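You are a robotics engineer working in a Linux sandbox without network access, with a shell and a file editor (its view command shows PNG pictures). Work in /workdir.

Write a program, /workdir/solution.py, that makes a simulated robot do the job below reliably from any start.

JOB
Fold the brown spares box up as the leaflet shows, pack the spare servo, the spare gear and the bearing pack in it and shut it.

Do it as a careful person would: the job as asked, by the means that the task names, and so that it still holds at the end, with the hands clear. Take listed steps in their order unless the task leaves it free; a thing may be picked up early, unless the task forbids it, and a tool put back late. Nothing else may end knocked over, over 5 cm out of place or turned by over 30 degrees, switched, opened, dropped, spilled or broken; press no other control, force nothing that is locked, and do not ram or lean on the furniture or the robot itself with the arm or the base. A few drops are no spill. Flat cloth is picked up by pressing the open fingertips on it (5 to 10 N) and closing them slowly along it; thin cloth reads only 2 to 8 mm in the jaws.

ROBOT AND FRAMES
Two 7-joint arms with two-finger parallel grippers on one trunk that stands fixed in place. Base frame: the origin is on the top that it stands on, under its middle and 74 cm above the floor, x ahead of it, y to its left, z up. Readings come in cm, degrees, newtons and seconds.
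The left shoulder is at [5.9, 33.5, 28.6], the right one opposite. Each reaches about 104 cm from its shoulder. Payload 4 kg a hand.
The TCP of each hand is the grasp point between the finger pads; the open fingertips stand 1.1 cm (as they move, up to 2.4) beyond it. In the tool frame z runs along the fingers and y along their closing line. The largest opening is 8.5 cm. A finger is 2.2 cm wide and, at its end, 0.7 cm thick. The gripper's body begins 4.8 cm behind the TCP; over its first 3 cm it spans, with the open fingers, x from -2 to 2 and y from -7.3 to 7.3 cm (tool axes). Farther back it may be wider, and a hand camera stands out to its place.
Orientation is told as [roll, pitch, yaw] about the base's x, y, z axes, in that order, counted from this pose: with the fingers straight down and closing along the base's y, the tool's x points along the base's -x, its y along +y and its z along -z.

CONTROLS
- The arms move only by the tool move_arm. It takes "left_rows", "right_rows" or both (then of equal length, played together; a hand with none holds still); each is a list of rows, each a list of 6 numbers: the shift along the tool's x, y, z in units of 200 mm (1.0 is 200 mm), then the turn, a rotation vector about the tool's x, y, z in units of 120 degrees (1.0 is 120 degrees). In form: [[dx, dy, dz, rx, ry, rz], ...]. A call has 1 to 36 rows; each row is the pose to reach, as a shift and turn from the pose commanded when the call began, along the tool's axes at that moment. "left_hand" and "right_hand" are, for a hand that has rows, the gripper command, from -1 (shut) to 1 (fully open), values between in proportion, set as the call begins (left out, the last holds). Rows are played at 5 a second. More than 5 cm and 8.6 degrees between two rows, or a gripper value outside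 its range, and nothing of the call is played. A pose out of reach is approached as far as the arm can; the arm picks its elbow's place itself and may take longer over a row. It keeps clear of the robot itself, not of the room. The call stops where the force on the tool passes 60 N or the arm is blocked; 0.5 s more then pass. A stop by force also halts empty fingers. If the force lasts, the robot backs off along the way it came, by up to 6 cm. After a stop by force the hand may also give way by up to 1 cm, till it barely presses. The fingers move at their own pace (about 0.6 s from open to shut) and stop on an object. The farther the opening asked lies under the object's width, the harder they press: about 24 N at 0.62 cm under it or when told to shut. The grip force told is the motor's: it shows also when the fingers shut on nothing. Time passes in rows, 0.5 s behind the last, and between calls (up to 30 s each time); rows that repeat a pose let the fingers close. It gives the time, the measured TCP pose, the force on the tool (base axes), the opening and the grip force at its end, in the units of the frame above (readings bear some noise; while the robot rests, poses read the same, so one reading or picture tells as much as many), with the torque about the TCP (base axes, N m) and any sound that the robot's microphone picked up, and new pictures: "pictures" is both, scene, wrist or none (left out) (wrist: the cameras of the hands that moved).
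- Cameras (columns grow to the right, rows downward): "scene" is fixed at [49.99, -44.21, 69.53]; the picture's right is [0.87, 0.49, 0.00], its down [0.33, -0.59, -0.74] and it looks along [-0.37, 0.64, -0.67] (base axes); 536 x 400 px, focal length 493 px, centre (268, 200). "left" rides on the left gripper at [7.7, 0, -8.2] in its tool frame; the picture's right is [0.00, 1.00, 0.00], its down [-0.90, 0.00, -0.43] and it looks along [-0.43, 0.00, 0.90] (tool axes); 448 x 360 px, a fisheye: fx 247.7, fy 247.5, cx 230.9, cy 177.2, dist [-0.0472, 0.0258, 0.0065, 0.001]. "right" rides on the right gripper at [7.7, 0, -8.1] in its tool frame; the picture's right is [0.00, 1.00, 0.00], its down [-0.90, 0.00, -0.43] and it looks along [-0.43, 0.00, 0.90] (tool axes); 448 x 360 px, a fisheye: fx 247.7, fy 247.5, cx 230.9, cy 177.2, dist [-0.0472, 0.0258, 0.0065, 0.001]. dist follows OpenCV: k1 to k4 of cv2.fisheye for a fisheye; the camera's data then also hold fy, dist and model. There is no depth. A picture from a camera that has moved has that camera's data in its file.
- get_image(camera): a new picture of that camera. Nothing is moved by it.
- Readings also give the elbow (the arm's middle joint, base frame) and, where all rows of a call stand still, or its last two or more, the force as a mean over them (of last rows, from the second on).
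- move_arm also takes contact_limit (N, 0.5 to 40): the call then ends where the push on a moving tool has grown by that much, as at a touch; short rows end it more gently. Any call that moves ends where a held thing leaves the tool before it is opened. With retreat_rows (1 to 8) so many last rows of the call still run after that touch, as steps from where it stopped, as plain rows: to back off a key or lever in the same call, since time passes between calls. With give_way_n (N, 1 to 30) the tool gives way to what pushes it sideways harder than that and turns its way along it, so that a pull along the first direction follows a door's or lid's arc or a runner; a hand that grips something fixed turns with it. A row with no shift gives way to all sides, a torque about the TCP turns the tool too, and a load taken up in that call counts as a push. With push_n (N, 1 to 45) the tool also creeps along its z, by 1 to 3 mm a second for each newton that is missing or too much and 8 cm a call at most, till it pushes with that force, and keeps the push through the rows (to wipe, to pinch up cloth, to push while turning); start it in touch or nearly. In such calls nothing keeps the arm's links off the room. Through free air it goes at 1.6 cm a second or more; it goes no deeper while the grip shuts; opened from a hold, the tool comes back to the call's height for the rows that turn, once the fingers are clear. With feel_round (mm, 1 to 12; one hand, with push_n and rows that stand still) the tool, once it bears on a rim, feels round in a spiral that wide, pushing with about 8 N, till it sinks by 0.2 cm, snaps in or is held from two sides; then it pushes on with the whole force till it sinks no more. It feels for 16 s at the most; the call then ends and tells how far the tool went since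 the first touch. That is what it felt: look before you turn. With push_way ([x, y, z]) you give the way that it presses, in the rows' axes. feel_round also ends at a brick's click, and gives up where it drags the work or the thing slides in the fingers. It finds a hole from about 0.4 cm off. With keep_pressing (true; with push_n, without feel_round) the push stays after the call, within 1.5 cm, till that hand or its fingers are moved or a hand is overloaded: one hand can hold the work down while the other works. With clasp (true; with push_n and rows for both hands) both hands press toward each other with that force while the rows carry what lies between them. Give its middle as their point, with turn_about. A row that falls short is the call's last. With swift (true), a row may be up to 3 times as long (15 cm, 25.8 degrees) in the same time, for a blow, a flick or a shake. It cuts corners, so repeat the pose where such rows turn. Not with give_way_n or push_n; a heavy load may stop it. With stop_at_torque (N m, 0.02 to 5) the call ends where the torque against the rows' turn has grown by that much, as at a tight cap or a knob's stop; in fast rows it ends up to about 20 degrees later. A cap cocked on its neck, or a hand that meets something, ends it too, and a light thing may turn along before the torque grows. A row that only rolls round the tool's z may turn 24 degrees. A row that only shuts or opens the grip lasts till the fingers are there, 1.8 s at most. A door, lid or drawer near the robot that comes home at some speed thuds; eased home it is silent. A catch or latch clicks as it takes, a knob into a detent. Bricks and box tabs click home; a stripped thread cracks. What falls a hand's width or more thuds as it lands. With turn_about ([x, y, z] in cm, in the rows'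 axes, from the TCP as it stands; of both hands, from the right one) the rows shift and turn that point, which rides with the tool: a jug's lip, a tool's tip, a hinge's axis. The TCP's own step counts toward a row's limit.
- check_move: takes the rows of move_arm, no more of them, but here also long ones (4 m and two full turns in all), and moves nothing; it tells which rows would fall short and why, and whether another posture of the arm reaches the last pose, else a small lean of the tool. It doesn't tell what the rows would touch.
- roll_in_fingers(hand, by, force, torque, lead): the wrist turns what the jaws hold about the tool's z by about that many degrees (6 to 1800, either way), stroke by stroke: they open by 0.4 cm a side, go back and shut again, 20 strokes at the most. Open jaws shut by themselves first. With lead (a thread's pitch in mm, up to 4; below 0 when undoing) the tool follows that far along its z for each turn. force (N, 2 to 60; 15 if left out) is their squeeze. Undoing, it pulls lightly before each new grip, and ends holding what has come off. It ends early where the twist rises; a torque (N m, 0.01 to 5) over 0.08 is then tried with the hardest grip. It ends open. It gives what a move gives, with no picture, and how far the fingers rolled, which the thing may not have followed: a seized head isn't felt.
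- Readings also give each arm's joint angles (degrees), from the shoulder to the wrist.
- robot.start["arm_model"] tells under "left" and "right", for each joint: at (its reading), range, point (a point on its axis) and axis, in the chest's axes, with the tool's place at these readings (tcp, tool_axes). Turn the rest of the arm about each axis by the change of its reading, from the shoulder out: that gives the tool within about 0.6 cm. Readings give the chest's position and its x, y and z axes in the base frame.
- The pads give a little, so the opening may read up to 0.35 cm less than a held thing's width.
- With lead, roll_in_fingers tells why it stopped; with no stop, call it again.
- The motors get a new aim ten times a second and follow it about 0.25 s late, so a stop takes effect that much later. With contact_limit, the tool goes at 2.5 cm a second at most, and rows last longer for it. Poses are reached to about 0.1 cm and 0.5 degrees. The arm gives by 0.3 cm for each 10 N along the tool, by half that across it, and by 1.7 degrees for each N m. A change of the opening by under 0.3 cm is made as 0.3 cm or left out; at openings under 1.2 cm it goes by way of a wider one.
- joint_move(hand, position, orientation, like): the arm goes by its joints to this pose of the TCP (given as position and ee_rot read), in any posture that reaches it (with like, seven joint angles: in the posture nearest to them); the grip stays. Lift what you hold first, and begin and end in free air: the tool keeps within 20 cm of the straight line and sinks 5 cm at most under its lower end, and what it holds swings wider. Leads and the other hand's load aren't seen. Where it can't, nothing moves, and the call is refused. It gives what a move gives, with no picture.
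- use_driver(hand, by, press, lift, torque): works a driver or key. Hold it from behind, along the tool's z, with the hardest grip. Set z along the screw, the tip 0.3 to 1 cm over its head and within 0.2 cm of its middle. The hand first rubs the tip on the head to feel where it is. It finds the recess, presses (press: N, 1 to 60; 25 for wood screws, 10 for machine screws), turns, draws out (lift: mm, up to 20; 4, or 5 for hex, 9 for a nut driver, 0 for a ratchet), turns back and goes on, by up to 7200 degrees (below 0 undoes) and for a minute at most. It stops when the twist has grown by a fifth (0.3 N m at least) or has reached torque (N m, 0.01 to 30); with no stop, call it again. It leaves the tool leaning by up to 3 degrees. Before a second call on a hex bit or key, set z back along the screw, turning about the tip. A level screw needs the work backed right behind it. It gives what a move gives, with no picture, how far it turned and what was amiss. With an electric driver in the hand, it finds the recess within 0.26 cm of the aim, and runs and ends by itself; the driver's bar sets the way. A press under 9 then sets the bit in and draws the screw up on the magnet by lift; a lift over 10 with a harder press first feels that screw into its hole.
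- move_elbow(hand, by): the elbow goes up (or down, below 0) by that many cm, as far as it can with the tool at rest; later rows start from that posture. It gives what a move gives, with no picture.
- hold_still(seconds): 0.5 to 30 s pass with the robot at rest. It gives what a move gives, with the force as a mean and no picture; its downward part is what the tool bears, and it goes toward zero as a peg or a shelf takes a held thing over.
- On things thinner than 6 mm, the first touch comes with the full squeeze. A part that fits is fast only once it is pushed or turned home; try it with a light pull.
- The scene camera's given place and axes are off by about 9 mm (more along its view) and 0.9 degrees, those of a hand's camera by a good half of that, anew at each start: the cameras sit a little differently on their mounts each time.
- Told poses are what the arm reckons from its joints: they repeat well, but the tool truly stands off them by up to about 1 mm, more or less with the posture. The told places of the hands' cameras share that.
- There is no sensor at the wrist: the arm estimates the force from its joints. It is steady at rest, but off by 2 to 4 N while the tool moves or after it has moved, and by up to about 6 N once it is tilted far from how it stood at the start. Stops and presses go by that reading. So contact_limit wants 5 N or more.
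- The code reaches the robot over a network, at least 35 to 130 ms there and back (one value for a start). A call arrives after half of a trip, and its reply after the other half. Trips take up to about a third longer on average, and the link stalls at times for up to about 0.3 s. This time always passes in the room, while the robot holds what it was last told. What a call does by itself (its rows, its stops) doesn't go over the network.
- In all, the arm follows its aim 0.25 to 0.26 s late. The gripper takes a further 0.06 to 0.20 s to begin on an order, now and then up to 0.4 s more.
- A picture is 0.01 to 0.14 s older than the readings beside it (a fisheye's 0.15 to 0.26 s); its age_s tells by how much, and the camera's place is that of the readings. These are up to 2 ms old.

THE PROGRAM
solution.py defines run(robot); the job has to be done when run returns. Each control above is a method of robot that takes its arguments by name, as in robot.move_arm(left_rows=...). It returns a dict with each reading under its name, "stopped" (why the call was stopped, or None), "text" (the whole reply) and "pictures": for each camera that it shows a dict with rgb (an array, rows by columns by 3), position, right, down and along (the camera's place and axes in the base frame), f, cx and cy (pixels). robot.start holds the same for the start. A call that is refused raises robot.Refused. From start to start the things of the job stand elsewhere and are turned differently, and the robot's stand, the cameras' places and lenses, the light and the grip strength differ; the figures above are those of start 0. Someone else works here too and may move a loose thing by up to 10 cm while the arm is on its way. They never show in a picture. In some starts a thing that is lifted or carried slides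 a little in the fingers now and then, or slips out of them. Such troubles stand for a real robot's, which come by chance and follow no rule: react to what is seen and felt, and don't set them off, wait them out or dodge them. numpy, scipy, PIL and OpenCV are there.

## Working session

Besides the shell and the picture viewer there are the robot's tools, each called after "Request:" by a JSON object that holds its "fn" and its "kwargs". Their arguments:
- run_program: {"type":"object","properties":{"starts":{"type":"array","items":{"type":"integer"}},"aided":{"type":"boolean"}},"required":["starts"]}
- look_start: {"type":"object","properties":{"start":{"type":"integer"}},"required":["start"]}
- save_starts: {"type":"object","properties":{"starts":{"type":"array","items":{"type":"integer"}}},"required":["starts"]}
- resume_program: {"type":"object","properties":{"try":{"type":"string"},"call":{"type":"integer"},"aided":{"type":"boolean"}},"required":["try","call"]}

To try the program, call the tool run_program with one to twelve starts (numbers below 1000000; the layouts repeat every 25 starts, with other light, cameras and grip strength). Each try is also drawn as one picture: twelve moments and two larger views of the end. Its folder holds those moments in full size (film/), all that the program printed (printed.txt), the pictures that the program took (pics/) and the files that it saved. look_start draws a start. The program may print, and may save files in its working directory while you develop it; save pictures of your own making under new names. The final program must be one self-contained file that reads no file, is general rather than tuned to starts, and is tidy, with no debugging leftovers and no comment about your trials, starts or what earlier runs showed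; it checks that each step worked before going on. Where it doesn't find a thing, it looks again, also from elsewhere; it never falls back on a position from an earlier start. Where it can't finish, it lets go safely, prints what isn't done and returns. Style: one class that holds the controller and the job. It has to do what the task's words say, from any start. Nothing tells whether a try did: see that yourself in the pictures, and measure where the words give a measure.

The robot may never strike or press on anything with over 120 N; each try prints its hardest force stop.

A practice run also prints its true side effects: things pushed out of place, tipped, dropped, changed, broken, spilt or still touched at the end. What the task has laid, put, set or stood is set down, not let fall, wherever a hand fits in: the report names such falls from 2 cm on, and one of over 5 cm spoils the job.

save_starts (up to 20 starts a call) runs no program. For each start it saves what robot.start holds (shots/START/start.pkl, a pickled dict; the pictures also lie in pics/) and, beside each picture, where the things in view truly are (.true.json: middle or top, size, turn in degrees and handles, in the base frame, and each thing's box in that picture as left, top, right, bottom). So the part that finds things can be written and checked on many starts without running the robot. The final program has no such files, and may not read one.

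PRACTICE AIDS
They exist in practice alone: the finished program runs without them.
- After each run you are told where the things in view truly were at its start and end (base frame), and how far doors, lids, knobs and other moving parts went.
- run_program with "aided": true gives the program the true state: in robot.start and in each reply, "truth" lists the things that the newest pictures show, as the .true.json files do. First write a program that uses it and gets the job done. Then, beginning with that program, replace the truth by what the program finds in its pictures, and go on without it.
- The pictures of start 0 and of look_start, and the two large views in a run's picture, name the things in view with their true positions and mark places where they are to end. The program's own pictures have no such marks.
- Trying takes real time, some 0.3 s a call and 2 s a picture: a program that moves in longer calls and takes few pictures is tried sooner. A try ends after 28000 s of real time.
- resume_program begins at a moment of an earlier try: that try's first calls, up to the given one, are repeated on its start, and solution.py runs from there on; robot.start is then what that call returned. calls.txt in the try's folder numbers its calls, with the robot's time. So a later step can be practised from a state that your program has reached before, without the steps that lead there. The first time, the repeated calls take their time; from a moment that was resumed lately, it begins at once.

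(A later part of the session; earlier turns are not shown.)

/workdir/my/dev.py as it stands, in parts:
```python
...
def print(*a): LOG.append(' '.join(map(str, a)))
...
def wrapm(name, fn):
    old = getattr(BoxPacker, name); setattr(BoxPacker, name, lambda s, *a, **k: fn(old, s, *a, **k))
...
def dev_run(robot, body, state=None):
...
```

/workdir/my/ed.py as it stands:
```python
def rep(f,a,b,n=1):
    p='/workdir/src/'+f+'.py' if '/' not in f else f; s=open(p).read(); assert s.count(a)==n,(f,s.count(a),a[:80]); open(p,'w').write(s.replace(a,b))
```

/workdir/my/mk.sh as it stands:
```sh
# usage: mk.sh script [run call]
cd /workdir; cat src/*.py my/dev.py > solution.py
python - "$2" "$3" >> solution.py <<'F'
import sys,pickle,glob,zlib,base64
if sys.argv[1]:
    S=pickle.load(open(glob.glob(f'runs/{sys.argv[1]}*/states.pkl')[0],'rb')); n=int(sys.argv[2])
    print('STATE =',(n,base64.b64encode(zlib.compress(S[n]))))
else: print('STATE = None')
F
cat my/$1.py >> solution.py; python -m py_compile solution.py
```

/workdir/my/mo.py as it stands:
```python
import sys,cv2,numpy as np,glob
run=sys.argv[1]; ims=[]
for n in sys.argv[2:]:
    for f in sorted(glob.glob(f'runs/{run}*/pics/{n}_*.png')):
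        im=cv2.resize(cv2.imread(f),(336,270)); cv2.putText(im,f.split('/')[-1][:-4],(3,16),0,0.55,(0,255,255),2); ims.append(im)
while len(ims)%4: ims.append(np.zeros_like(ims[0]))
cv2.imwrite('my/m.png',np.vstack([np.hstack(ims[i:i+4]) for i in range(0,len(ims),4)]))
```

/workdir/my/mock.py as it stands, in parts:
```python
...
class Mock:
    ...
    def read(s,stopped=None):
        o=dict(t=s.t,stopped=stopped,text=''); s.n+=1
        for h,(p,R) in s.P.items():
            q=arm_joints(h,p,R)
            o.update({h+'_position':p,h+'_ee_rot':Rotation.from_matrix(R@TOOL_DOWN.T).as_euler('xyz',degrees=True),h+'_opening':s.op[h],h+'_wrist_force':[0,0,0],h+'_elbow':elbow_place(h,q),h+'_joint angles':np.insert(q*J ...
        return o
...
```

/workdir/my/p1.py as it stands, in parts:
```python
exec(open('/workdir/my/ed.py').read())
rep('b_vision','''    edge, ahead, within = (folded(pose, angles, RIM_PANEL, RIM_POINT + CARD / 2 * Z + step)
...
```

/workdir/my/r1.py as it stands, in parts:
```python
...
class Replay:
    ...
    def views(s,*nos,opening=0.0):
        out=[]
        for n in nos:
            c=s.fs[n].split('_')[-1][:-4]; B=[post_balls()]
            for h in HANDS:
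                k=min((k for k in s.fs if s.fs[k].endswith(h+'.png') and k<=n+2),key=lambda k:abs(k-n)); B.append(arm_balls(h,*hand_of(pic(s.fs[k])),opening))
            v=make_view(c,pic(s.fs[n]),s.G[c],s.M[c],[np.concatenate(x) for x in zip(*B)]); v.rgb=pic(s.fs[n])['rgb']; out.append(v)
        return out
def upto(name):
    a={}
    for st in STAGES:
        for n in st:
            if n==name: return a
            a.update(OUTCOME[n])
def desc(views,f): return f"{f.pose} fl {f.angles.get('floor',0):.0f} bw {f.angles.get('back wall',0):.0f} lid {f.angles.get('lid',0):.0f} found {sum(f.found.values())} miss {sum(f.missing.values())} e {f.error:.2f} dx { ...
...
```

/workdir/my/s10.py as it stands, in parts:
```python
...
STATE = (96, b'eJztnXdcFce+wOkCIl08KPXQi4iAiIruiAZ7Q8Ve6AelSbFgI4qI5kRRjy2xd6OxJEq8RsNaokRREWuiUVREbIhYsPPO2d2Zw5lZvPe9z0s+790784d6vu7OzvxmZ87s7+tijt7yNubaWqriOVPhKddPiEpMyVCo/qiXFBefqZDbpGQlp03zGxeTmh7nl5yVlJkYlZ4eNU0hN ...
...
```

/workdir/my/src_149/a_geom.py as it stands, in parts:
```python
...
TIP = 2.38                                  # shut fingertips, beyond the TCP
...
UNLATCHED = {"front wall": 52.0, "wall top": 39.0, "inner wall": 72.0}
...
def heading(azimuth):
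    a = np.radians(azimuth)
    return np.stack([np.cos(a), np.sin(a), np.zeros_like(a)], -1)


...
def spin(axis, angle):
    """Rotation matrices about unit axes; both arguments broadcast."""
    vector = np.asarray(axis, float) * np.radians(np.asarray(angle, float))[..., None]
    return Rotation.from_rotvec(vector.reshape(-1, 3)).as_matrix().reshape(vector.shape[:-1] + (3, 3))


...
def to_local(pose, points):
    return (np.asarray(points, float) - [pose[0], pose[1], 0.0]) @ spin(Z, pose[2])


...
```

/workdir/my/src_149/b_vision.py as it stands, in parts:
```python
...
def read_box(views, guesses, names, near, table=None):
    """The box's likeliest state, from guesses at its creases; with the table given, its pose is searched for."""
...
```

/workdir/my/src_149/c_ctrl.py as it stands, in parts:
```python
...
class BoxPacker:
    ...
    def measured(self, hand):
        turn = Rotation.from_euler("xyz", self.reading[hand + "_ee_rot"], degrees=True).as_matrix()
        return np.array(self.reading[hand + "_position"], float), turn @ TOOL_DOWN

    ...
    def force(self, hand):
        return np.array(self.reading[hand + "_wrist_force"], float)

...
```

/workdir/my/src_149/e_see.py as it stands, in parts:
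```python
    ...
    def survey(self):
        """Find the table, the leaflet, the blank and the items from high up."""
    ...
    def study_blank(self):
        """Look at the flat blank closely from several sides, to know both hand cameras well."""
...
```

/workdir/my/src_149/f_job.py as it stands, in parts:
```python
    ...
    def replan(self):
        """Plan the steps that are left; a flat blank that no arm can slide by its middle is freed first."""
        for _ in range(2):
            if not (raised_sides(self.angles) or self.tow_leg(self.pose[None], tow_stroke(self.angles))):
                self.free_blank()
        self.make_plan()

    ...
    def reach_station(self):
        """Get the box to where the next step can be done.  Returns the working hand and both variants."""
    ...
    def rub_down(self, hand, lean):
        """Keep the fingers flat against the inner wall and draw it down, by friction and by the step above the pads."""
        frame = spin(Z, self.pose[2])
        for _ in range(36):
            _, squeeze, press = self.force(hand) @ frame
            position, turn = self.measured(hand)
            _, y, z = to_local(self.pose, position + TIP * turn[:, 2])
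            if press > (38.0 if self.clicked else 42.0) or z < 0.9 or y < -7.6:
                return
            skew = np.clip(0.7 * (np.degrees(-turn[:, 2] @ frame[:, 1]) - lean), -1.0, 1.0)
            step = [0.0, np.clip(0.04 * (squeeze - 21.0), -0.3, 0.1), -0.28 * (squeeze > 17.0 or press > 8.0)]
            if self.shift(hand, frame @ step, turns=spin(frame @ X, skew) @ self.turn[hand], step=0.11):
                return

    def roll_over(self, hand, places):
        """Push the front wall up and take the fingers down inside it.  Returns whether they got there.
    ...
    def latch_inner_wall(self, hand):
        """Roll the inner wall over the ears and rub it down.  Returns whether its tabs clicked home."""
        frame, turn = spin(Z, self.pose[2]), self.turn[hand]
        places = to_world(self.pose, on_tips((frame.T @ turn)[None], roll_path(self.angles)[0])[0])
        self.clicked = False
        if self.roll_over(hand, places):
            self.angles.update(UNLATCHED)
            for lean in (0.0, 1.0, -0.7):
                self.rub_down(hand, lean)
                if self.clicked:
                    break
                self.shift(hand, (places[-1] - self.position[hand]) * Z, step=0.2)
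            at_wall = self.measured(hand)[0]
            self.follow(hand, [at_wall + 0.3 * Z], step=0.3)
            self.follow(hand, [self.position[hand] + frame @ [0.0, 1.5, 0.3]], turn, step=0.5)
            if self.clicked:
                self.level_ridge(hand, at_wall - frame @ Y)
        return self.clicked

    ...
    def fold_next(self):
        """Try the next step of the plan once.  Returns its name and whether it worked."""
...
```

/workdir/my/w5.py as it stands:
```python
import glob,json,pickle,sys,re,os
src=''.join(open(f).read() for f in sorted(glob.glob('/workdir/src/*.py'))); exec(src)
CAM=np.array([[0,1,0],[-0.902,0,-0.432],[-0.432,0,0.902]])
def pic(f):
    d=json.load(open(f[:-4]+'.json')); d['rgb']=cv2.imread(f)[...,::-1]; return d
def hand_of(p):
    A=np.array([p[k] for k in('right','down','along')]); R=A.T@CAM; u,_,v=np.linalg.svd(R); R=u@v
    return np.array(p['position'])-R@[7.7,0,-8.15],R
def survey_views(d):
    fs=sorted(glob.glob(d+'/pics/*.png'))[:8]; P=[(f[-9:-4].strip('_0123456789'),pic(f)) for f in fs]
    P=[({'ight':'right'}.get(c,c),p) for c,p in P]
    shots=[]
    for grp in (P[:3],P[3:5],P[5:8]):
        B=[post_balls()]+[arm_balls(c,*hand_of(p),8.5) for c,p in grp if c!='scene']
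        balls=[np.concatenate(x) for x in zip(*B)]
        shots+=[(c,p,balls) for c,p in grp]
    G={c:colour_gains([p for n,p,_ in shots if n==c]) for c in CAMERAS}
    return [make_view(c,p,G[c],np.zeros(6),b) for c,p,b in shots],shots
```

View /workdir/my/m150.png

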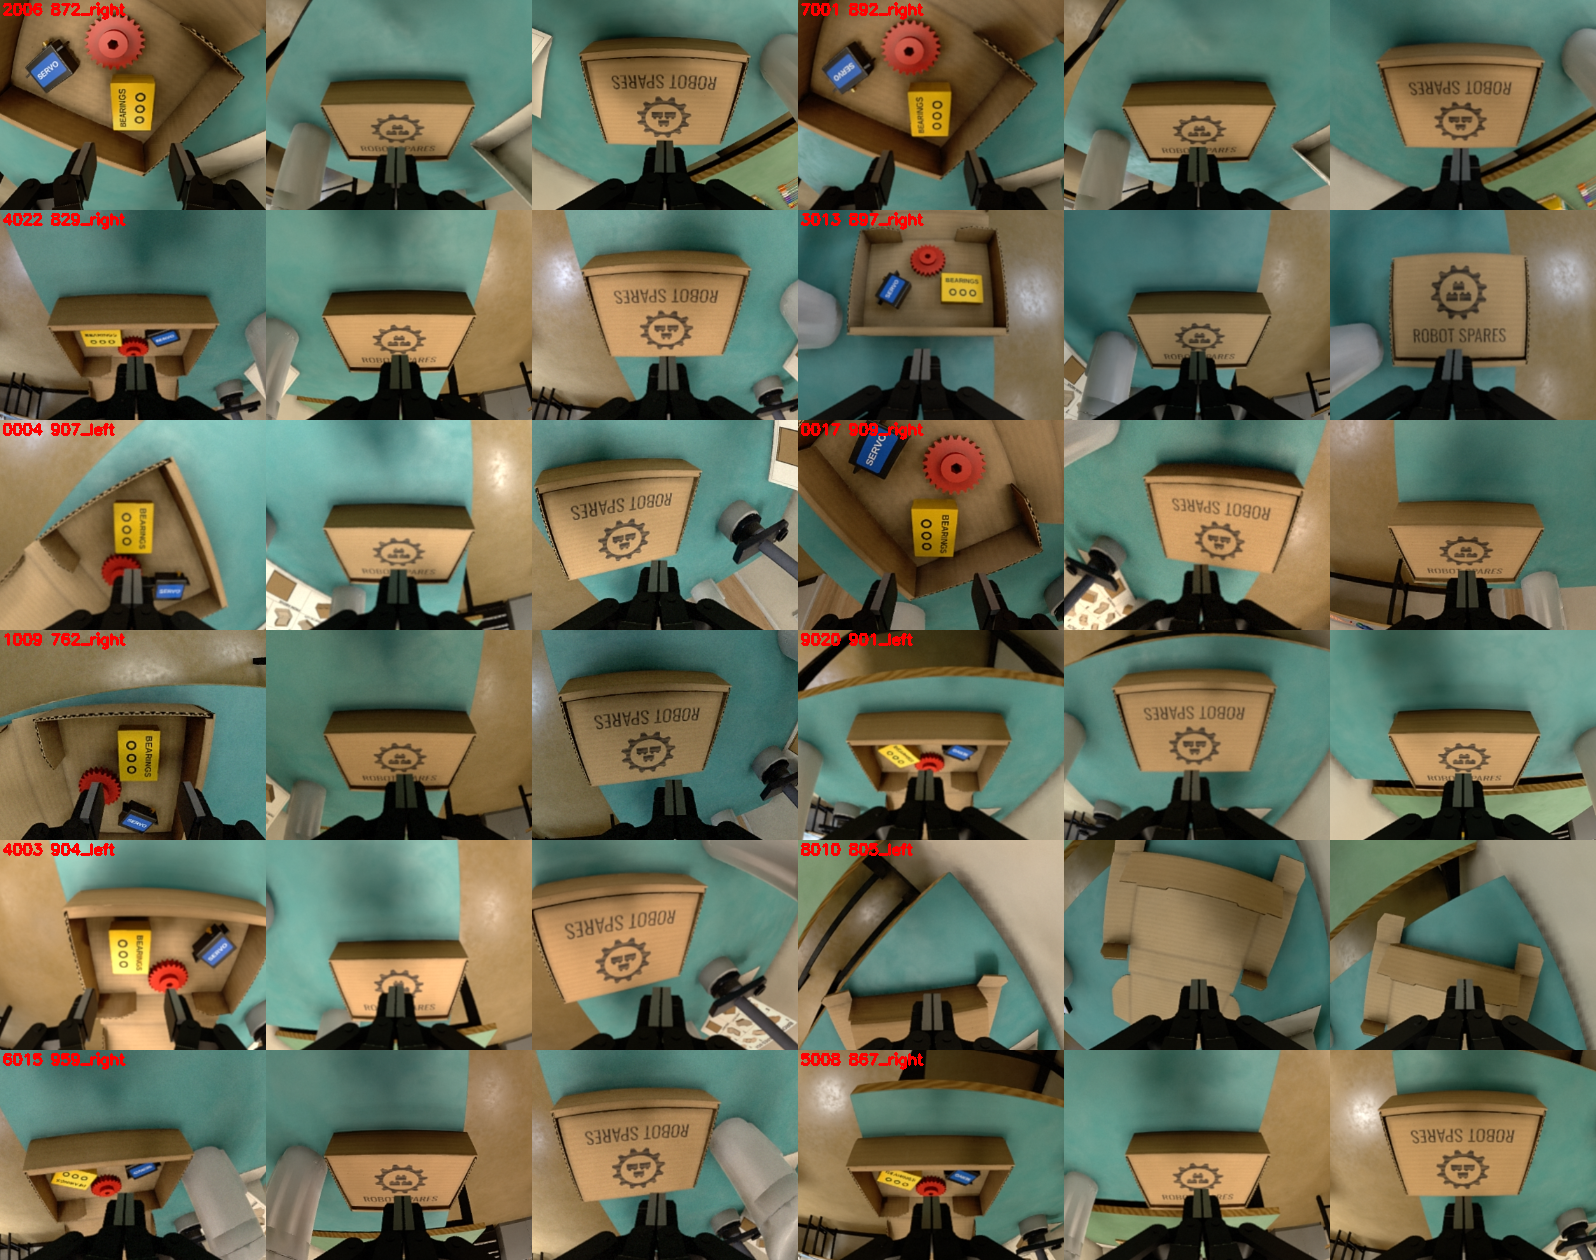

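```bash
cd /workdir && cp my/m.png my/m720.png && python my/mo.py 150_start748010 414 415 426 427 447 448 459 460 461 495 496 497 506 511 556 557 && python - <<'E'
import cv2,numpy as np
a=cv2.imread('/workdir/my/m720.png'); b=cv2.imread('/workdir/my/m.png'); cv2.imwrite('/workdir/my/m.png',np.vstack([a[:270],b]))
E
sed -n '440,500p' runs/150_start748010/calls.txt | awk '{printf "%s:%s:%s ",$1,$2,substr($4,1,6)}'
```

```text
440:825.9:move_a 441:827.9:move_a 442:830.1:move_a 443:831.7:move_a 444:833.3:move_a 445:834.6:move_a 446:835.8:move_a 447:837.0:move_a 448:838.2:move_a 449:839.6:move_a 450:840.9:move_a 451:841.7:move_a 452:842.5:move_a 453:843.3:move_a 454:844.2:move_a 455:845.7:move_a 456:847.5:move_a 457:849.1:move_a 458:850.0:move_a 459:852.4:move_a 460:853.5:hold_s 461:853.6:get_im 462:853.7:get_im 463:853.8:get_im 464:866.1:move_a 465:867.0:move_e 466:868.5:move_a 467:870.1:move_a 468:873.4:move_a 469:874.3:move_e 470:875.2:move_a 471:876.3:hold_s 472:876.4:get_im 473:877.8:move_a 474:878.7:move_e 475:879.5:move_a 476:880.7:hold_s 477:880.8:get_im 478:882.0:hold_s 479:882.1:get_im 480:896.8:move_a 481:898.4:joint_ 482:900.6:move_a 483:901.6:move_e 484:902.4:move_a 485:903.4:move_e 486:907.6:move_a 487:908.4:move_a 488:909.6:hold_s 489:909.7:get_im 490:909.8:get_im 491:909.9:get_im 492:911.1:move_a 493:912.0:move_a 494:913.6:move_a 495:914.4:move_a 496:917.0:move_a 497:919.2:move_a 498:920.4:move_a 499:923.4:move_a 500:928.0:move_a 
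```

View /workdir/my/m.png

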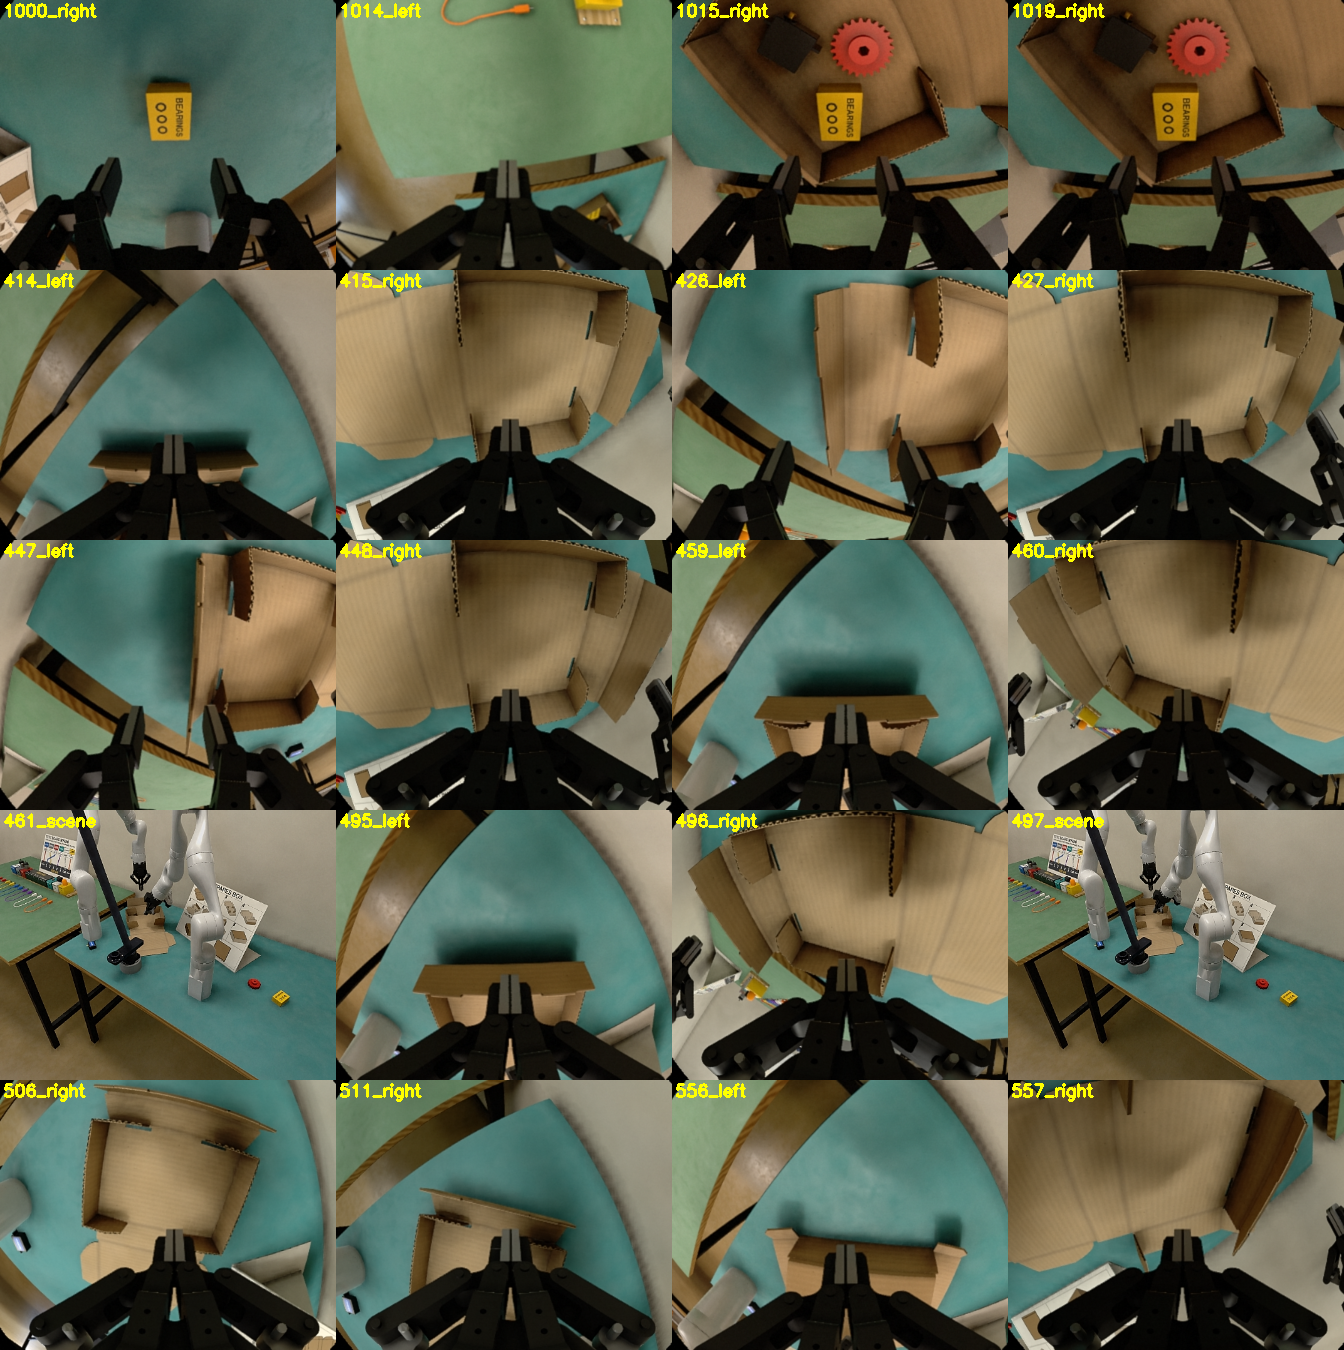

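```bash
cd /workdir && ls runs/150_start748010; sed -n '428,462p;492,530p' runs/150_start748010/calls.txt | awk '{printf "%s:%s:%s ",$1,$2,substr($4,1,6)}'; cat > my/p12.py <<'E'
exec(open('/workdir/my/r1.py').read())
r=Replay('runs/150_start748010')
ang=upto('wall top'); pose=np.array([37.9,26.0,137.])
rows=[]
for nos,names in (((447,448,449),['front wall','inner wall']),((459,460,461),['front wall','inner wall']),((495,496,497,506,511,513),['front wall','right side','left side']),((495,496,497,506,511,513),['front wall','wall top','inner wall']),((523,524,525),[])):
    v=r.views(*nos); g=ang if nos[0]<470 else {**ang,**UNLATCHED}
    for gg in ([g] if nos[0]<470 else [g,ang]):
        f=read_box(v,[gg],names,pose,None); print(nos,desc(v,f),{k:round(f.angles.get(k,0)) for k in ('front wall','wall top','inner wall','right side','left side')})
    for x in v:
        if x.camera!='scene' and nos[0] in (459,523):
            import json
            p=pic(r.fs[nos[0] if x.camera=='left' else nos[1]]); pos,R=hand_of(p); print('   ',x.camera,to_local(f.pose,pos+TIP*R[:,2]),(spin(Z,f.pose[2]).T@R)[:,2])
E
python my/p12.py; python my/mo.py 150_start748010 495 496 506 511 523 524 556 557 566 571 582 583
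```

```text
calls.txt
film
film.png
pics
printed.txt
solution.py
428:799.1:get_im 429:800.6:move_a 430:801.4:move_a 431:803.0:move_a 432:803.8:move_a 433:806.4:move_a 434:808.6:move_a 435:809.6:move_a 436:813.6:move_a 437:817.6:move_a 438:821.7:move_a 439:823.9:move_a 440:825.9:move_a 441:827.9:move_a 442:830.1:move_a 443:831.7:move_a 444:833.3:move_a 445:834.6:move_a 446:835.8:move_a 447:837.0:move_a 448:838.2:move_a 449:839.6:move_a 450:840.9:move_a 451:841.7:move_a 452:842.5:move_a 453:843.3:move_a 454:844.2:move_a 455:845.7:move_a 456:847.5:move_a 457:849.1:move_a 458:850.0:move_a 459:852.4:move_a 460:853.5:hold_s 461:853.6:get_im 462:853.7:get_im 492:911.1:move_a 493:912.0:move_a 494:913.6:move_a 495:914.4:move_a 496:917.0:move_a 497:919.2:move_a 498:920.4:move_a 499:923.4:move_a 500:928.0:move_a 501:930.1:move_a 502:932.1:move_a 503:934.0:move_a 504:935.6:move_a 505:937.0:move_a 506:938.4:move_a 507:939.8:move_a 508:941.3:move_a 509:942.7:move_a 510:944.9:move_a 511:946.4:move_a 512:947.2:move_a 513:948.0:move_a 514:949.0:move_a 515:950.4:move_a 516:952.2:move_a 517:953.7:move_a 518:954.5:move_a 519:957.1:move_a 520:958.2:hold_s 521:958.4:get_im 522:958.5:get_im 523:958.6:get_im 524:972.9:move_a 525:973.8:move_e 526:974.6:move_a 527:977.9:move_a 528:978.8:move_e 529:979.6:move_a 530:980.7:hold_s (447, 448, 449) [ 33.   19.5 137. ] fl 0 bw 0 lid 0 found 199 miss 12 e 0.68 dx 0.08 0.07 like 486 sound True {'front wall': 49, 'wall top': 0, 'inner wall': 36, 'right side': 85, 'left side': 85}
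(459, 460, 461) [ 33.5  19.  136. ] fl 0 bw 0 lid 0 found 160 miss 6 e 0.66 dx 0.07 0.06 like 383 sound True {'front wall': 48, 'wall top': 0, 'inner wall': 36, 'right side': 85, 'left side': 85}
    left [  0.8 -14.7  11.8] [ 0. -0. -1.]
    right [0.7 4.6 6.9] [ 0.4 -0.4 -0.8]
(495, 496, 497, 506, 511, 513) [ 33.5  19.8 136.4] fl 0 bw 0 lid 0 found 494 miss 37 e 0.54 dx 0.06 0.07 like 898 sound True {'front wall': 46, 'wall top': 39, 'inner wall': 72, 'right side': 82, 'left side': 86}
(495, 496, 497, 506, 511, 513) [ 35.9  22.5 136.7] fl 0 bw 0 lid 0 found 261 miss 114 e 1.16 dx 0.05 0.05 like -149 sound False {'front wall': 113, 'wall top': 0, 'inner wall': 35, 'right side': 99, 'left side': 87}
(495, 496, 497, 506, 511, 513) [ 35.2  21.8 136.6] fl 0 bw 0 lid 0 found 349 miss 75 e 0.98 dx 0.15 0.16 like 36 sound False {'front wall': 80, 'wall top': 94, 'inner wall': 64, 'right side': 85, 'left side': 85}
(495, 496, 497, 506, 511, 513) [ 35.8  22.5 136.4] fl 0 bw 0 lid 0 found 289 miss 111 e 0.79 dx 0.04 0.04 like -68 sound False {'front wall': 113, 'wall top': 118, 'inner wall': 4, 'right side': 85, 'left side': 85}
(523, 524, 525) [ 33.1  19.7 137. ] fl 0 bw 0 lid 0 found 194 miss 20 e 0.75 dx 0.08 0.08 like 294 sound True {'front wall': 52, 'wall top': 39, 'inner wall': 72, 'right side': 85, 'left side': 85}
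(523, 524, 525) [ 33.1  19.7 137. ] fl 0 bw 0 lid 0 found 184 miss 27 e 0.64 dx 0.07 0.07 like 346 sound True {'front wall': 50, 'wall top': 0, 'inner wall': 35, 'right side': 85, 'left side': 85}
    left [ -0.1 -14.6  11.9] [ 0.2 -0.  -1. ]
    right [0.1 4.6 6.8] [-0.4 -0.4 -0.8]
```

View /workdir/my/m.png

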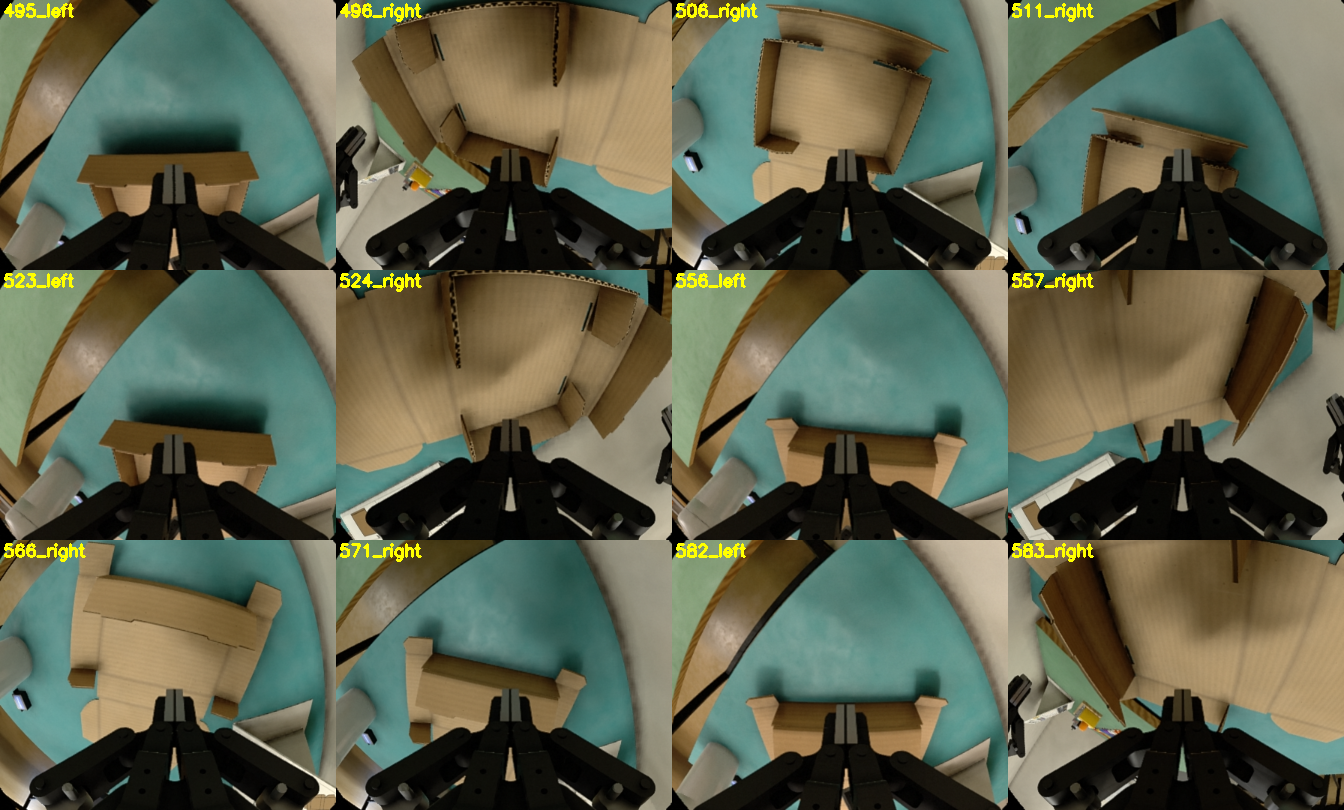

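```bash
cd /workdir && python - <<'E'
exec(open('/workdir/my/ed.py').read())
rep('f_job', '''        """Keep the fingers flat against the inner wall and draw it down, by friction and by the step above the pads."""
        frame = spin(Z, self.pose[2])
        for _ in range(36):
            _, squeeze, press = self.force(hand) @ frame
''', '''        """Keep the fingers flat against the inner wall and draw it down, by friction and by the step above the pads.

        Returns whether they felt it; if not, it has sprung up again before it was rolled over.
        """
        frame, felt = spin(Z, self.pose[2]), False
        for _ in range(36):
            _, squeeze, press = self.force(hand) @ frame
            felt = felt or self.clicked or max(squeeze, press) > 10.0
''')
rep('f_job', '''or z < 0.9 or y < -7.6:
                return
''', '''or z < 0.9 or y < -7.6:
                break
''')
rep('f_job', '''@ self.turn[hand], step=0.11):
                return
''', '''@ self.turn[hand], step=0.11):
                break
        return felt
''')
rep('f_job', '''            self.angles.update(UNLATCHED)
            for lean in (0.0, 1.0, -0.7):
                self.rub_down(hand, lean)
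                if self.clicked:
''', '''            for lean in (0.0, 1.0, -0.7):
                if not self.rub_down(hand, lean):
                    break
                self.angles.update(UNLATCHED)
                if self.clicked:
''')
E
cat > my/jw.py <<'E'
def _ro(old, s, hand, places):
    places = places.copy()
    if not s.failures['wall top']: places[7:10] += 1.3 * heading(s.pose[2] + 90.)
    return old(s, hand, places)
wrapm('roll_over', _ro)
def _rub(old, s, hand, lean):
    n = s.robot.n; r = old(s, hand, lean); p, R = s.measured(hand)
    print('  rub', r, s.clicked, s.robot.n - n, to_local(s.pose, p + TIP * R[:, 2]), s.force(hand) @ spin(Z, s.pose[2])); return r
wrapm('rub_down', _rub)
def body(s):
    s.survey(); s.replan(); s.reach_station(); s.study_blank()
    while 'wall top' not in s.done and s.failures['wall top'] < 3:
        name, worked = s.fold_next(); s.failures[name] += not worked
        if worked: s.done.append(s.plan.pop(0).name)
def run(robot): dev_run(robot, body, STATE)
E
sh my/mk.sh jw
```

```text
(no output)
```

Request:
{"fn": "run_program", "kwargs": {"starts": [748010,9,16], "aided": true}}

```text
start 748010: the program ran to its end; ended at 987 s after 530 calls; force stops 0; side effects: none; picture: runs/151_start748010/film.png
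truly, at the start (base frame, cm): brown spares box middle [5.9, -13.8, 0.2], turned -178.0 degrees; spare servo middle [0.0, 17.6, 1.0], turned 65.0 degrees; brown spares box inside top [5.9, -14.0, 0.3], turned -178.0 degrees; spare gear middle [9.7, 23.5, 1.0], turned 166.0 degrees; bearing pack middle [20.2, -61.3, 1.1], turned -19.0 degrees; box leaflet middle [39.0, -23.3, 13.3], turned -107.0 degrees; brown spares box left front ear middle [17.6, -3.2, 0.2], turned to -0.0 degrees (shut 90.0, open 0.0); brown spares box left side middle [18.0, -13.5, 0.2], turned to 0.0 degrees (shut 90.0, open 0.0); brown spares box left lid wing middle [17.6, -33.4, 0.2], turned to 0.0 degrees (shut 90.0, open 0.0); brown spares box left back ear middle [18.3, -23.5, 0.2], turned to 0.0 degrees (shut 90.0, open 0.0); brown spares box wall top middle [5.5, -1.0, 0.2], turned to -0.0 degrees (shut 90.0, open 0.0); brown spares box front wall middle [5.6, -3.8, 0.2], turned to -0.0 degrees (shut 90.0, open 0.0)
truly, at the end (base frame, cm): brown spares box middle [33.3, 19.7, 0.2], turned 136.0 degrees; spare servo middle [29.9, -57.8, 1.0], turned 118.0 degrees; brown spares box inside top [33.2, 19.5, 0.3], turned 136.0 degrees; spare gear middle [-6.1, 22.1, 1.0], turned 166.0 degrees; bearing pack middle [20.2, -61.3, 1.1], turned -19.0 degrees; brown spares box left back ear middle [33.3, 9.5, 2.6], turned to 89.5 degrees (shut 90.0, open 0.0); brown spares box back wall middle [26.3, 12.4, 0.2], turned to 0.0 degrees (shut 90.0, open 0.0); brown spares box right back ear middle [23.2, 19.2, 2.6], turned to 89.8 degrees (shut 90.0, open 0.0); brown spares box wall top middle [38.4, 25.0, 5.0], turned to 89.7 degrees (shut 90.0, open 0.0); brown spares box left side middle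 [40.3, 12.9, 2.6], turned to 89.3 degrees (shut 90.0, open 0.0); brown spares box front wall middle [38.6, 25.2, 2.6], turned to 89.4 degrees (shut 90.0, open 0.0); brown spares box inner wall middle [38.2, 24.7, 2.6], turned to 89.4 degrees (shut 90.0, open 0.0); brown spares box right side middle [26.3, 26.4, 2.6], turned to 89.3 degrees (shut 90.0, open 0.0); brown spares box left front ear middle [43.3, 20.3, 2.6], turned to 89.6 degrees (shut 90.0, open 0.0); brown spares box lid middle [19.7, 5.5, 0.2], turned to -0.0 degrees (shut 90.0, open 0.0); brown spares box left lid wing middle [27.5, -2.4, 0.2], turned to 0.1 degrees (shut 90.0, open 0.0)
truly, parts that move: brown spares box left front ear turns from 90 (shut) to 0 (open) degrees: -0 at the start, -7.5 to 160.1 on the way, 89.6 at the end; brown spares box left side turns from 90 (shut) to 0 (open) degrees: 0 at the start, 0 to 138.1 on the way, 89.3 at the end; brown spares box left lid wing turns from 90 (shut) to 0 (open) degrees: 0 at the start, 0 to 0.1 on the way, 0.1 at the end; brown spares box left back ear turns from 90 (shut) to 0 (open) degrees: 0 at the start, -7.4 to 153.3 on the way, 89.5 at the end; brown spares box wall top turns from 90 (shut) to 0 (open) degrees: -0 at the start, -0 to 91 on the way, 89.7 at the end; brown spares box front wall turns from 90 (shut) to 0 (open) degrees: -0 at the start, -0.3 to 92.1 on the way, 89.4 at the end; brown spares box inner wall turns from 90 (shut) to 0 (open) degrees: 0 at the start, -2.8 to 125.1 on the way, 89.4 at the end; brown spares box right front ear turns from 90 (shut) to 0 (open) degrees: -0 at the start, -4.4 to 154.5 on the way, 89.6 at the end
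FINISHED

start 9: the program ran to its end; ended at 808 s after 456 calls; force stops 0; side effects: none; picture: runs/151_start9/film.png
truly, at the start (base frame, cm): brown spares box middle [26.1, -26.3, 0.2], turned -20.0 degrees; spare servo middle [26.2, -51.5, 1.0], turned 91.0 degrees; brown spares box inside top [26.2, -26.2, 0.3], turned -20.0 degrees; spare gear middle [21.9, -61.0, 1.0], turned 47.0 degrees; bearing pack middle [8.9, 15.2, 1.1], turned -118.0 degrees; brown spares box lid flap middle [35.8, 0.7, 0.2], turned to 0.0 degrees (shut 90.0, open 0.0); brown spares box lid middle [32.7, -7.8, 0.2], turned to 0.0 degrees (shut 90.0, open 0.0); brown spares box right lid wing middle [43.2, -11.2, 0.2], turned to 0.0 degrees (shut 90.0, open 0.0); brown spares box left lid wing middle [22.4, -3.8, 0.2], turned to 0.0 degrees (shut 90.0, open 0.0); brown spares box back wall middle [29.5, -16.8, 0.2], turned to -0.0 degrees (shut 90.0, open 0.0); brown spares box right back ear middle [40.8, -20.9, 0.2], turned to 0.0 degrees (shut 90.0, open 0.0); brown spares box left back ear middle [18.1, -12.8, 0.2], turned to 0.0 degrees (shut 90.0, open 0.0); brown spares box right front ear middle [34.0, -40.0, 0.2], turned to -0.0 degrees (shut 90.0, open 0.0); brown spares box right side middle [37.5, -30.4, 0.2], turned to 0.0 degrees (shut 90.0, open 0.0); brown spares box inner wall middle [20.9, -40.9, 0.2], turned to 0.0 degrees (shut 90.0, open 0.0); brown spares box wall top middle [21.8, -38.4, 0.2], turned to -0.0 degrees (shut 90.0, open 0.0)
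truly, at the end (base frame, cm): brown spares box middle [32.2, 3.5, 0.2], turned -6.0 degrees; spare servo middle [26.2, -51.5, 1.0], turned 91.0 degrees; brown spares box inside top [32.2, 3.6, 0.3], turned -6.0 degrees; spare gear middle [21.9, -61.0, 1.0], turned 47.0 degrees; bearing pack middle [8.9, 15.2, 1.1], turned -118.0 degrees; brown spares box left back ear middle [26.0, 11.4, 2.6], turned to 92.3 degrees (shut 90.0, open 0.0); brown spares box right back ear middle [39.9, 9.8, 2.6], turned to 94.2 degrees (shut 90.0, open 0.0); brown spares box back wall middle [33.2, 13.5, 0.2], turned to 0.0 degrees (shut 90.0, open 0.0); brown spares box wall top middle [31.4, -3.8, 5.0], turned to 89.1 degrees (shut 90.0, open 0.0); brown spares box front wall middle [31.4, -4.2, 2.6], turned to 89.4 degrees (shut 90.0, open 0.0); brown spares box inner wall middle [31.5, -3.5, 2.6], turned to 90.0 degrees (shut 90.0, open 0.0); brown spares box left side middle [22.6, 4.5, 2.6], turned to 89.2 degrees (shut 90.0, open 0.0); brown spares box right side middle [41.8, 2.5, 2.6], turned to 89.2 degrees (shut 90.0, open 0.0); brown spares box right front ear middle [38.2, -4.5, 2.6], turned to 89.6 degrees (shut 90.0, open 0.0); brown spares box lid middle [34.2, 23.0, 0.2], turned to -0.0 degrees (shut 90.0, open 0.0); brown spares box left lid wing middle [23.2, 24.4, 0.2], turned to 0.1 degrees (shut 90.0, open 0.0)
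truly, parts that move: brown spares box lid flap turns from 90 (shut) to 0 (open) degrees: 0 at the start, 0 to 0 on the way, -0 at the end; brown spares box lid turns from 90 (shut) to 0 (open) degrees: 0 at the start, -0.3 to 0.8 on the way, -0 at the end; brown spares box right lid wing turns from 90 (shut) to 0 (open) degrees: 0 at the start, 0 to 0.1 on the way, 0.1 at the end; brown spares box left lid wing turns from 90 (shut) to 0 (open) degrees: 0 at the start, 0 to 0.2 on the way, 0.1 at the end; brown spares box back wall turns from 90 (shut) to 0 (open) degrees: -0 at the start, -0.1 to 0.3 on the way, 0 at the end; brown spares box right back ear turns from 90 (shut) to 0 (open) degrees: 0 at the start, -16.7 to 157.9 on the way, 94.2 at the end; brown spares box left back ear turns from 90 (shut) to 0 (open) degrees: 0 at the start, -9.5 to 156.1 on the way, 92.3 at the end; brown spares box right front ear turns from 90 (shut) to 0 (open) degrees: -0 at the start, -16.7 to 159.5 on the way, 89.6 at the end
FINISHED

start 16: the program ran to its end; ended at 1063 s after 601 calls; force stops 0; side effects: none; picture: runs/151_start16/film.png
truly, at the start (base frame, cm): brown spares box middle [27.2, 38.5, 0.2], turned 151.0 degrees; spare servo middle [31.5, 63.1, 1.0], turned 170.0 degrees; brown spares box inside top [27.1, 38.4, 0.3], turned 151.0 degrees; spare gear middle [46.9, 57.7, 1.0], turned -30.0 degrees; bearing pack middle [12.6, 7.8, 1.1], turned 143.0 degrees; box leaflet middle [31.6, -3.4, 13.3], turned -150.0 degrees; brown spares box inner wall middle [34.8, 52.0, 0.2], turned to 0.0 degrees (shut 90.0, open 0.0); brown spares box wall top middle [33.5, 49.7, 0.2], turned to -0.0 degrees (shut 90.0, open 0.0); brown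 spares box left front ear middle [42.7, 41.6, 0.2], turned to -0.0 degrees (shut 90.0, open 0.0); brown spares box front wall middle [32.1, 47.3, 0.2], turned to -0.0 degrees (shut 90.0, open 0.0); brown spares box left lid wing middle [27.1, 15.7, 0.2], turned to 0.0 degrees (shut 90.0, open 0.0); brown spares box right front ear middle [21.7, 53.3, 0.2], turned to -0.0 degrees (shut 90.0, open 0.0); brown spares box left back ear middle [32.8, 23.9, 0.2], turned to 0.0 degrees (shut 90.0, open 0.0); brown spares box left side middle [37.7, 32.6, 0.2], turned to 0.0 degrees (shut 90.0, open 0.0); brown spares box lid flap middle [13.2, 13.4, 0.2], turned to 0.0 degrees (shut 90.0, open 0.0); brown spares box lid middle [17.6, 21.4, 0.2], turned to 0.0 degrees (shut 90.0, open 0.0)
truly, at the end (base frame, cm): brown spares box middle [27.6, 23.8, 0.2], turned -45.0 degrees; spare servo middle [70.3, 41.9, 1.0], turned 178.0 degrees; brown spares box inside top [27.7, 23.9, 0.3], turned -45.0 degrees; spare gear middle [66.1, 30.0, 1.0], turned -89.0 degrees; bearing pack middle [-6.0, 14.0, 1.1], turned 120.0 degrees; brown spares box inner wall middle [23.8, 19.9, 7.3], turned to 38.0 degrees (shut 90.0, open 0.0); brown spares box wall top middle [22.6, 18.7, 5.3], turned to 0.8 degrees (shut 90.0, open 0.0); brown spares box front wall middle [22.4, 18.5, 2.6], turned to 95.6 degrees (shut 90.0, open 0.0); brown spares box right front ear middle [28.8, 9.1, 2.8], turned to 39.4 degrees (shut 90.0, open 0.0); brown spares box left front ear middle [12.9, 24.8, 2.8], turned to 39.6 degrees (shut 90.0, open 0.0); box leaflet middle [31.6, -3.4, 13.3], turned -150.0 degrees; brown spares box right side middle [36.1, 15.4, 1.0], turned to 21.4 degrees (shut 90.0, open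 0.0); brown spares box left side middle [19.2, 32.1, 1.0], turned to 21.3 degrees (shut 90.0, open 0.0); brown spares box right back ear middle [40.5, 21.3, 3.5], turned to 89.0 degrees (shut 90.0, open 0.0); brown spares box left back ear middle [25.0, 36.6, 3.5], turned to 90.4 degrees (shut 90.0, open 0.0); brown spares box back wall middle [34.7, 30.9, 0.2], turned to 0.1 degrees (shut 90.0, open 0.0)
truly, parts that move: brown spares box inner wall turns from 90 (shut) to 0 (open) degrees: 0 at the start, 0 to 117.4 on the way, 38 at the end; brown spares box wall top turns from 90 (shut) to 0 (open) degrees: -0 at the start, -2 to 11.1 on the way, 0.8 at the end; brown spares box left front ear turns from 90 (shut) to 0 (open) degrees: -0 at the start, -5.6 to 158.2 on the way, 39.6 at the end; brown spares box front wall turns from 90 (shut) to 0 (open) degrees: -0 at the start, -0 to 142 on the way, 95.6 at the end; brown spares box left lid wing turns from 90 (shut) to 0 (open) degrees: 0 at the start, 0 to 0.1 on the way, 0.1 at the end; brown spares box right front ear turns from 90 (shut) to 0 (open) degrees: -0 at the start, -11.1 to 158 on the way, 39.4 at the end; brown spares box left back ear turns from 90 (shut) to 0 (open) degrees: 0 at the start, -5.6 to 153.3 on the way, 90.4 at the end; brown spares box left side turns from 90 (shut) to 0 (open) degrees: 0 at the start, 0 to 137.6 on the way, 21.3 at the end
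FINISHED
```

```bash
cd /workdir && cp my/solution_149.py solution.py; for s in 748010 9 16; do echo "--- $s"; sed -n '/wall top t=/,$p' runs/151_start$s/log.txt | grep -v posture | cut -c1-190; done
```

```text
--- 748010
== 409 wall top t=782
  look 417 [ 33.1  19.4 137. ] err [-0.75, 0.33, 1.13]  {}
  by left x -0.0 -1.0 -0.0 z 0.2 -0.0 -1.0 hold 1.0 5.5 2.9 z -0.4 -0.4 -0.8
  hold [0.01, -0.06] [-2.2 15.6 44.6] 
  roll True peak 1 
  rub False False 7 [ 0.  -7.9  2.3] [ 0.9 -0.3 -0.8]
  NOTE close ['left', 'right', 'scene']
  NOTE unlikely
  look 450 [ 33.2  19.5 137. ] err [-0.67, 0.27, 0.69]  {'ls': (70, 79), 'wt': (90, 4), 'fw': (38, 51), 'iw': (90, 30), 'rs': (90, 78)}
  NOTE close ['left', 'right', 'right', 'right', 'scene']
  NOTE unlikely
  look 466 [ 33.2  19.5 137. ] err [-0.47, 0.2, 0.38]  {'ls': (76, 79), 'fw': (38, 51), 'iw': (55, 30), 'rs': (81, 78)}
  FAILED wall top
== 466 wall top t=878
  by left x -0.0 -1.0 0.0 z 0.0 0.0 -1.0 hold -1.0 5.5 2.9 z 0.4 -0.4 -0.8
  hold [0.06, -0.19] [-4.7 14.  44.4] 
  roll True peak 16 
    513 heard: click, click
  rub True True 18 [ 0.2 -7.5  1.1] [ 6.2 21.6 40.7]
  NOTE close ['left', 'right', 'scene']
  look 530 [ 33.3  19.7 136. ] err [-0.16, -0.04, -0.03]  {'ls': (88, 89), 'fw': (89, 89), 'rs': (93, 89)}
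FINISHED
t=987 calls=530 real=501
--- 9
== 344 wall top t=617
  by right x -0.0 -1.0 0.0 z -0.2 0.0 -1.0 hold 0.0 5.9 3.0 z -0.0 -0.6 -0.8
  hold [-0.03, 0.01] [-4.8  7.6 44.6] 
  roll True peak 2 
  rub False False 6 [-0.1 -7.7  2.3] [-0.1 -1.4  0.2]
  NOTE close ['left', 'right', 'scene']
  NOTE unlikely
  look 385 [32.2  3.6 -5. ] err [0.11, 0.28, -0.39]  {'rs': (82, 85), 'iw': (55, 36), 'fw': (49, 51), 'ls': (80, 80)}
  NOTE close ['left', 'right', 'left', 'left', 'scene']
  NOTE unlikely
  look 399 [32.2  3.6 -5. ] err [0.04, 0.21, -0.52]  {'rs': (85, 85), 'iw': (55, 36), 'fw': (49, 51), 'ls': (80, 80)}
  FAILED wall top
== 399 wall top t=710
  by right x -0.0 -1.0 0.0 z -0.4 0.0 -0.9 hold 0.0 5.9 2.6 z -0.0 -0.6 -0.8
  hold [-0.03, 0.01] [-1.8  5.7 43.6] 
  roll True peak 9 
    439 heard: click, click
  rub True True 16 [ 0.1 -6.6  0.6] [-0.4 26.2 17.3]
  NOTE close ['left', 'right', 'scene']
  look 456 [32.2  3.5 -6. ] err [-0.16, -0.34, 0.34]  {'rs': (89, 89), 'fw': (95, 89), 'ls': (89, 89)}
FINISHED
t=808 calls=456 real=458
--- 16
== 430 wall top t=739
  by right x -0.0 -1.0 0.0 z 0.0 0.0 -1.0 hold 0.0 5.9 3.0 z -0.0 -0.6 -0.8
  hold [-0.04, 0.01] [-2.3  1.5 45.1] 
  roll True peak 6 
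  rub False False 6 [ 0.  -7.7  2.1] [ 2.   1.3 -2. ]
  NOTE close ['left', 'right', 'scene']
  NOTE unlikely
  look 472 [ 27.5  23.7 -45. ] err [0.04, -0.08, 0.61]  {'iw': (55, 38), 'fw': (52, 52), 'ls': (78, 78), 'rs': (80, 78)}
  NOTE close ['left', 'right', 'left', 'left', 'scene']
  NOTE unlikely
  look 488 [ 27.5  23.7 -45. ] err [-0.08, -0.05, 0.38]  {'iw': (90, 38), 'wt': (90, 0), 'fw': (46, 52), 'ls': (78, 78), 'rs': (79, 78)}
  FAILED wall top
== 488 wall top t=845
  by right x -0.0 -1.0 0.0 z 0.0 0.0 -1.0 hold 0.0 5.9 3.0 z -0.0 -0.6 -0.8
  hold [0.02, 0.04] [-1.1  2.  45.2] 
  roll True peak 17 
  rub True False 6 [ 0.  -7.7  1.9] [ 1.1 -0.2  2.4]
  rub False False 0 [ 0.  -7.7  2.2] [1.3 0.1 1. ]
  NOTE close ['left', 'right', 'scene']
  NOTE unlikely
  look 528 [ 27.6  23.8 -45. ] err [0.01, -0.09, 0.58]  {'iw': (90, 34), 'wt': (90, 1), 'lfe': (90, 44), 'fw': (60, 95), 'rfe': (90, 43), 'ls': (21, 19), 'rs': (21, 19)}
  NOTE close ['left', 'right', 'left', 'left', 'scene']
  NOTE unlikely
  look 545 [ 27.6  23.8 -45. ] err [-0.09, -0.13, 0.39]  {'iw': (72, 34), 'wt': (39, 1), 'lfe': (90, 44), 'fw': (92, 95), 'rfe': (90, 43), 'ls': (21, 19), 'rs': (23, 19)}
  FAILED wall top
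== 545 wall top t=951
plan [ 28.  24. -45.] 8s  | [ 29.  25. -45.] wt:10 lf:4 bw:4 llw:6 | [ 28.  24. -30.] rlw:6 lid:7
  by right x -0.0 -1.0 0.0 z 0.0 0.0 -1.0 hold 0.0 5.9 3.0 z -0.0 -0.6 -0.8
  hold [-0.04, 0.03] [-3.7 -0.  44.6] 
  roll True peak 18 
  rub True False 6 [-0.1 -7.6  1.3] [ 1.7 -2.8 12.5]
  rub False False 0 [ 0.1 -7.7  2.2] [ 2.  -0.7 -0.7]
  NOTE close ['left', 'right', 'scene']
  NOTE unlikely
  look 587 [ 27.6  23.8 -45. ] err [0.03, -0.12, 0.39]  {'iw': (72, 38), 'wt': (39, 1), 'lfe': (90, 40), 'fw': (62, 96), 'rfe': (90, 39), 'ls': (21, 21), 'rs': (24, 21)}
  NOTE close ['left', 'right', 'left', 'left', 'scene']
  NOTE unlikely
  look 601 [ 27.6  23.8 -45. ] err [-0.08, -0.13, 0.12]  {'iw': (90, 38), 'wt': (90, 1), 'lfe': (90, 40), 'fw': (96, 96), 'rfe': (90, 39), 'ls': (22, 21), 'rs': (23, 21)}
  FAILED wall top
FINISHED
t=1063 calls=601 real=536
```

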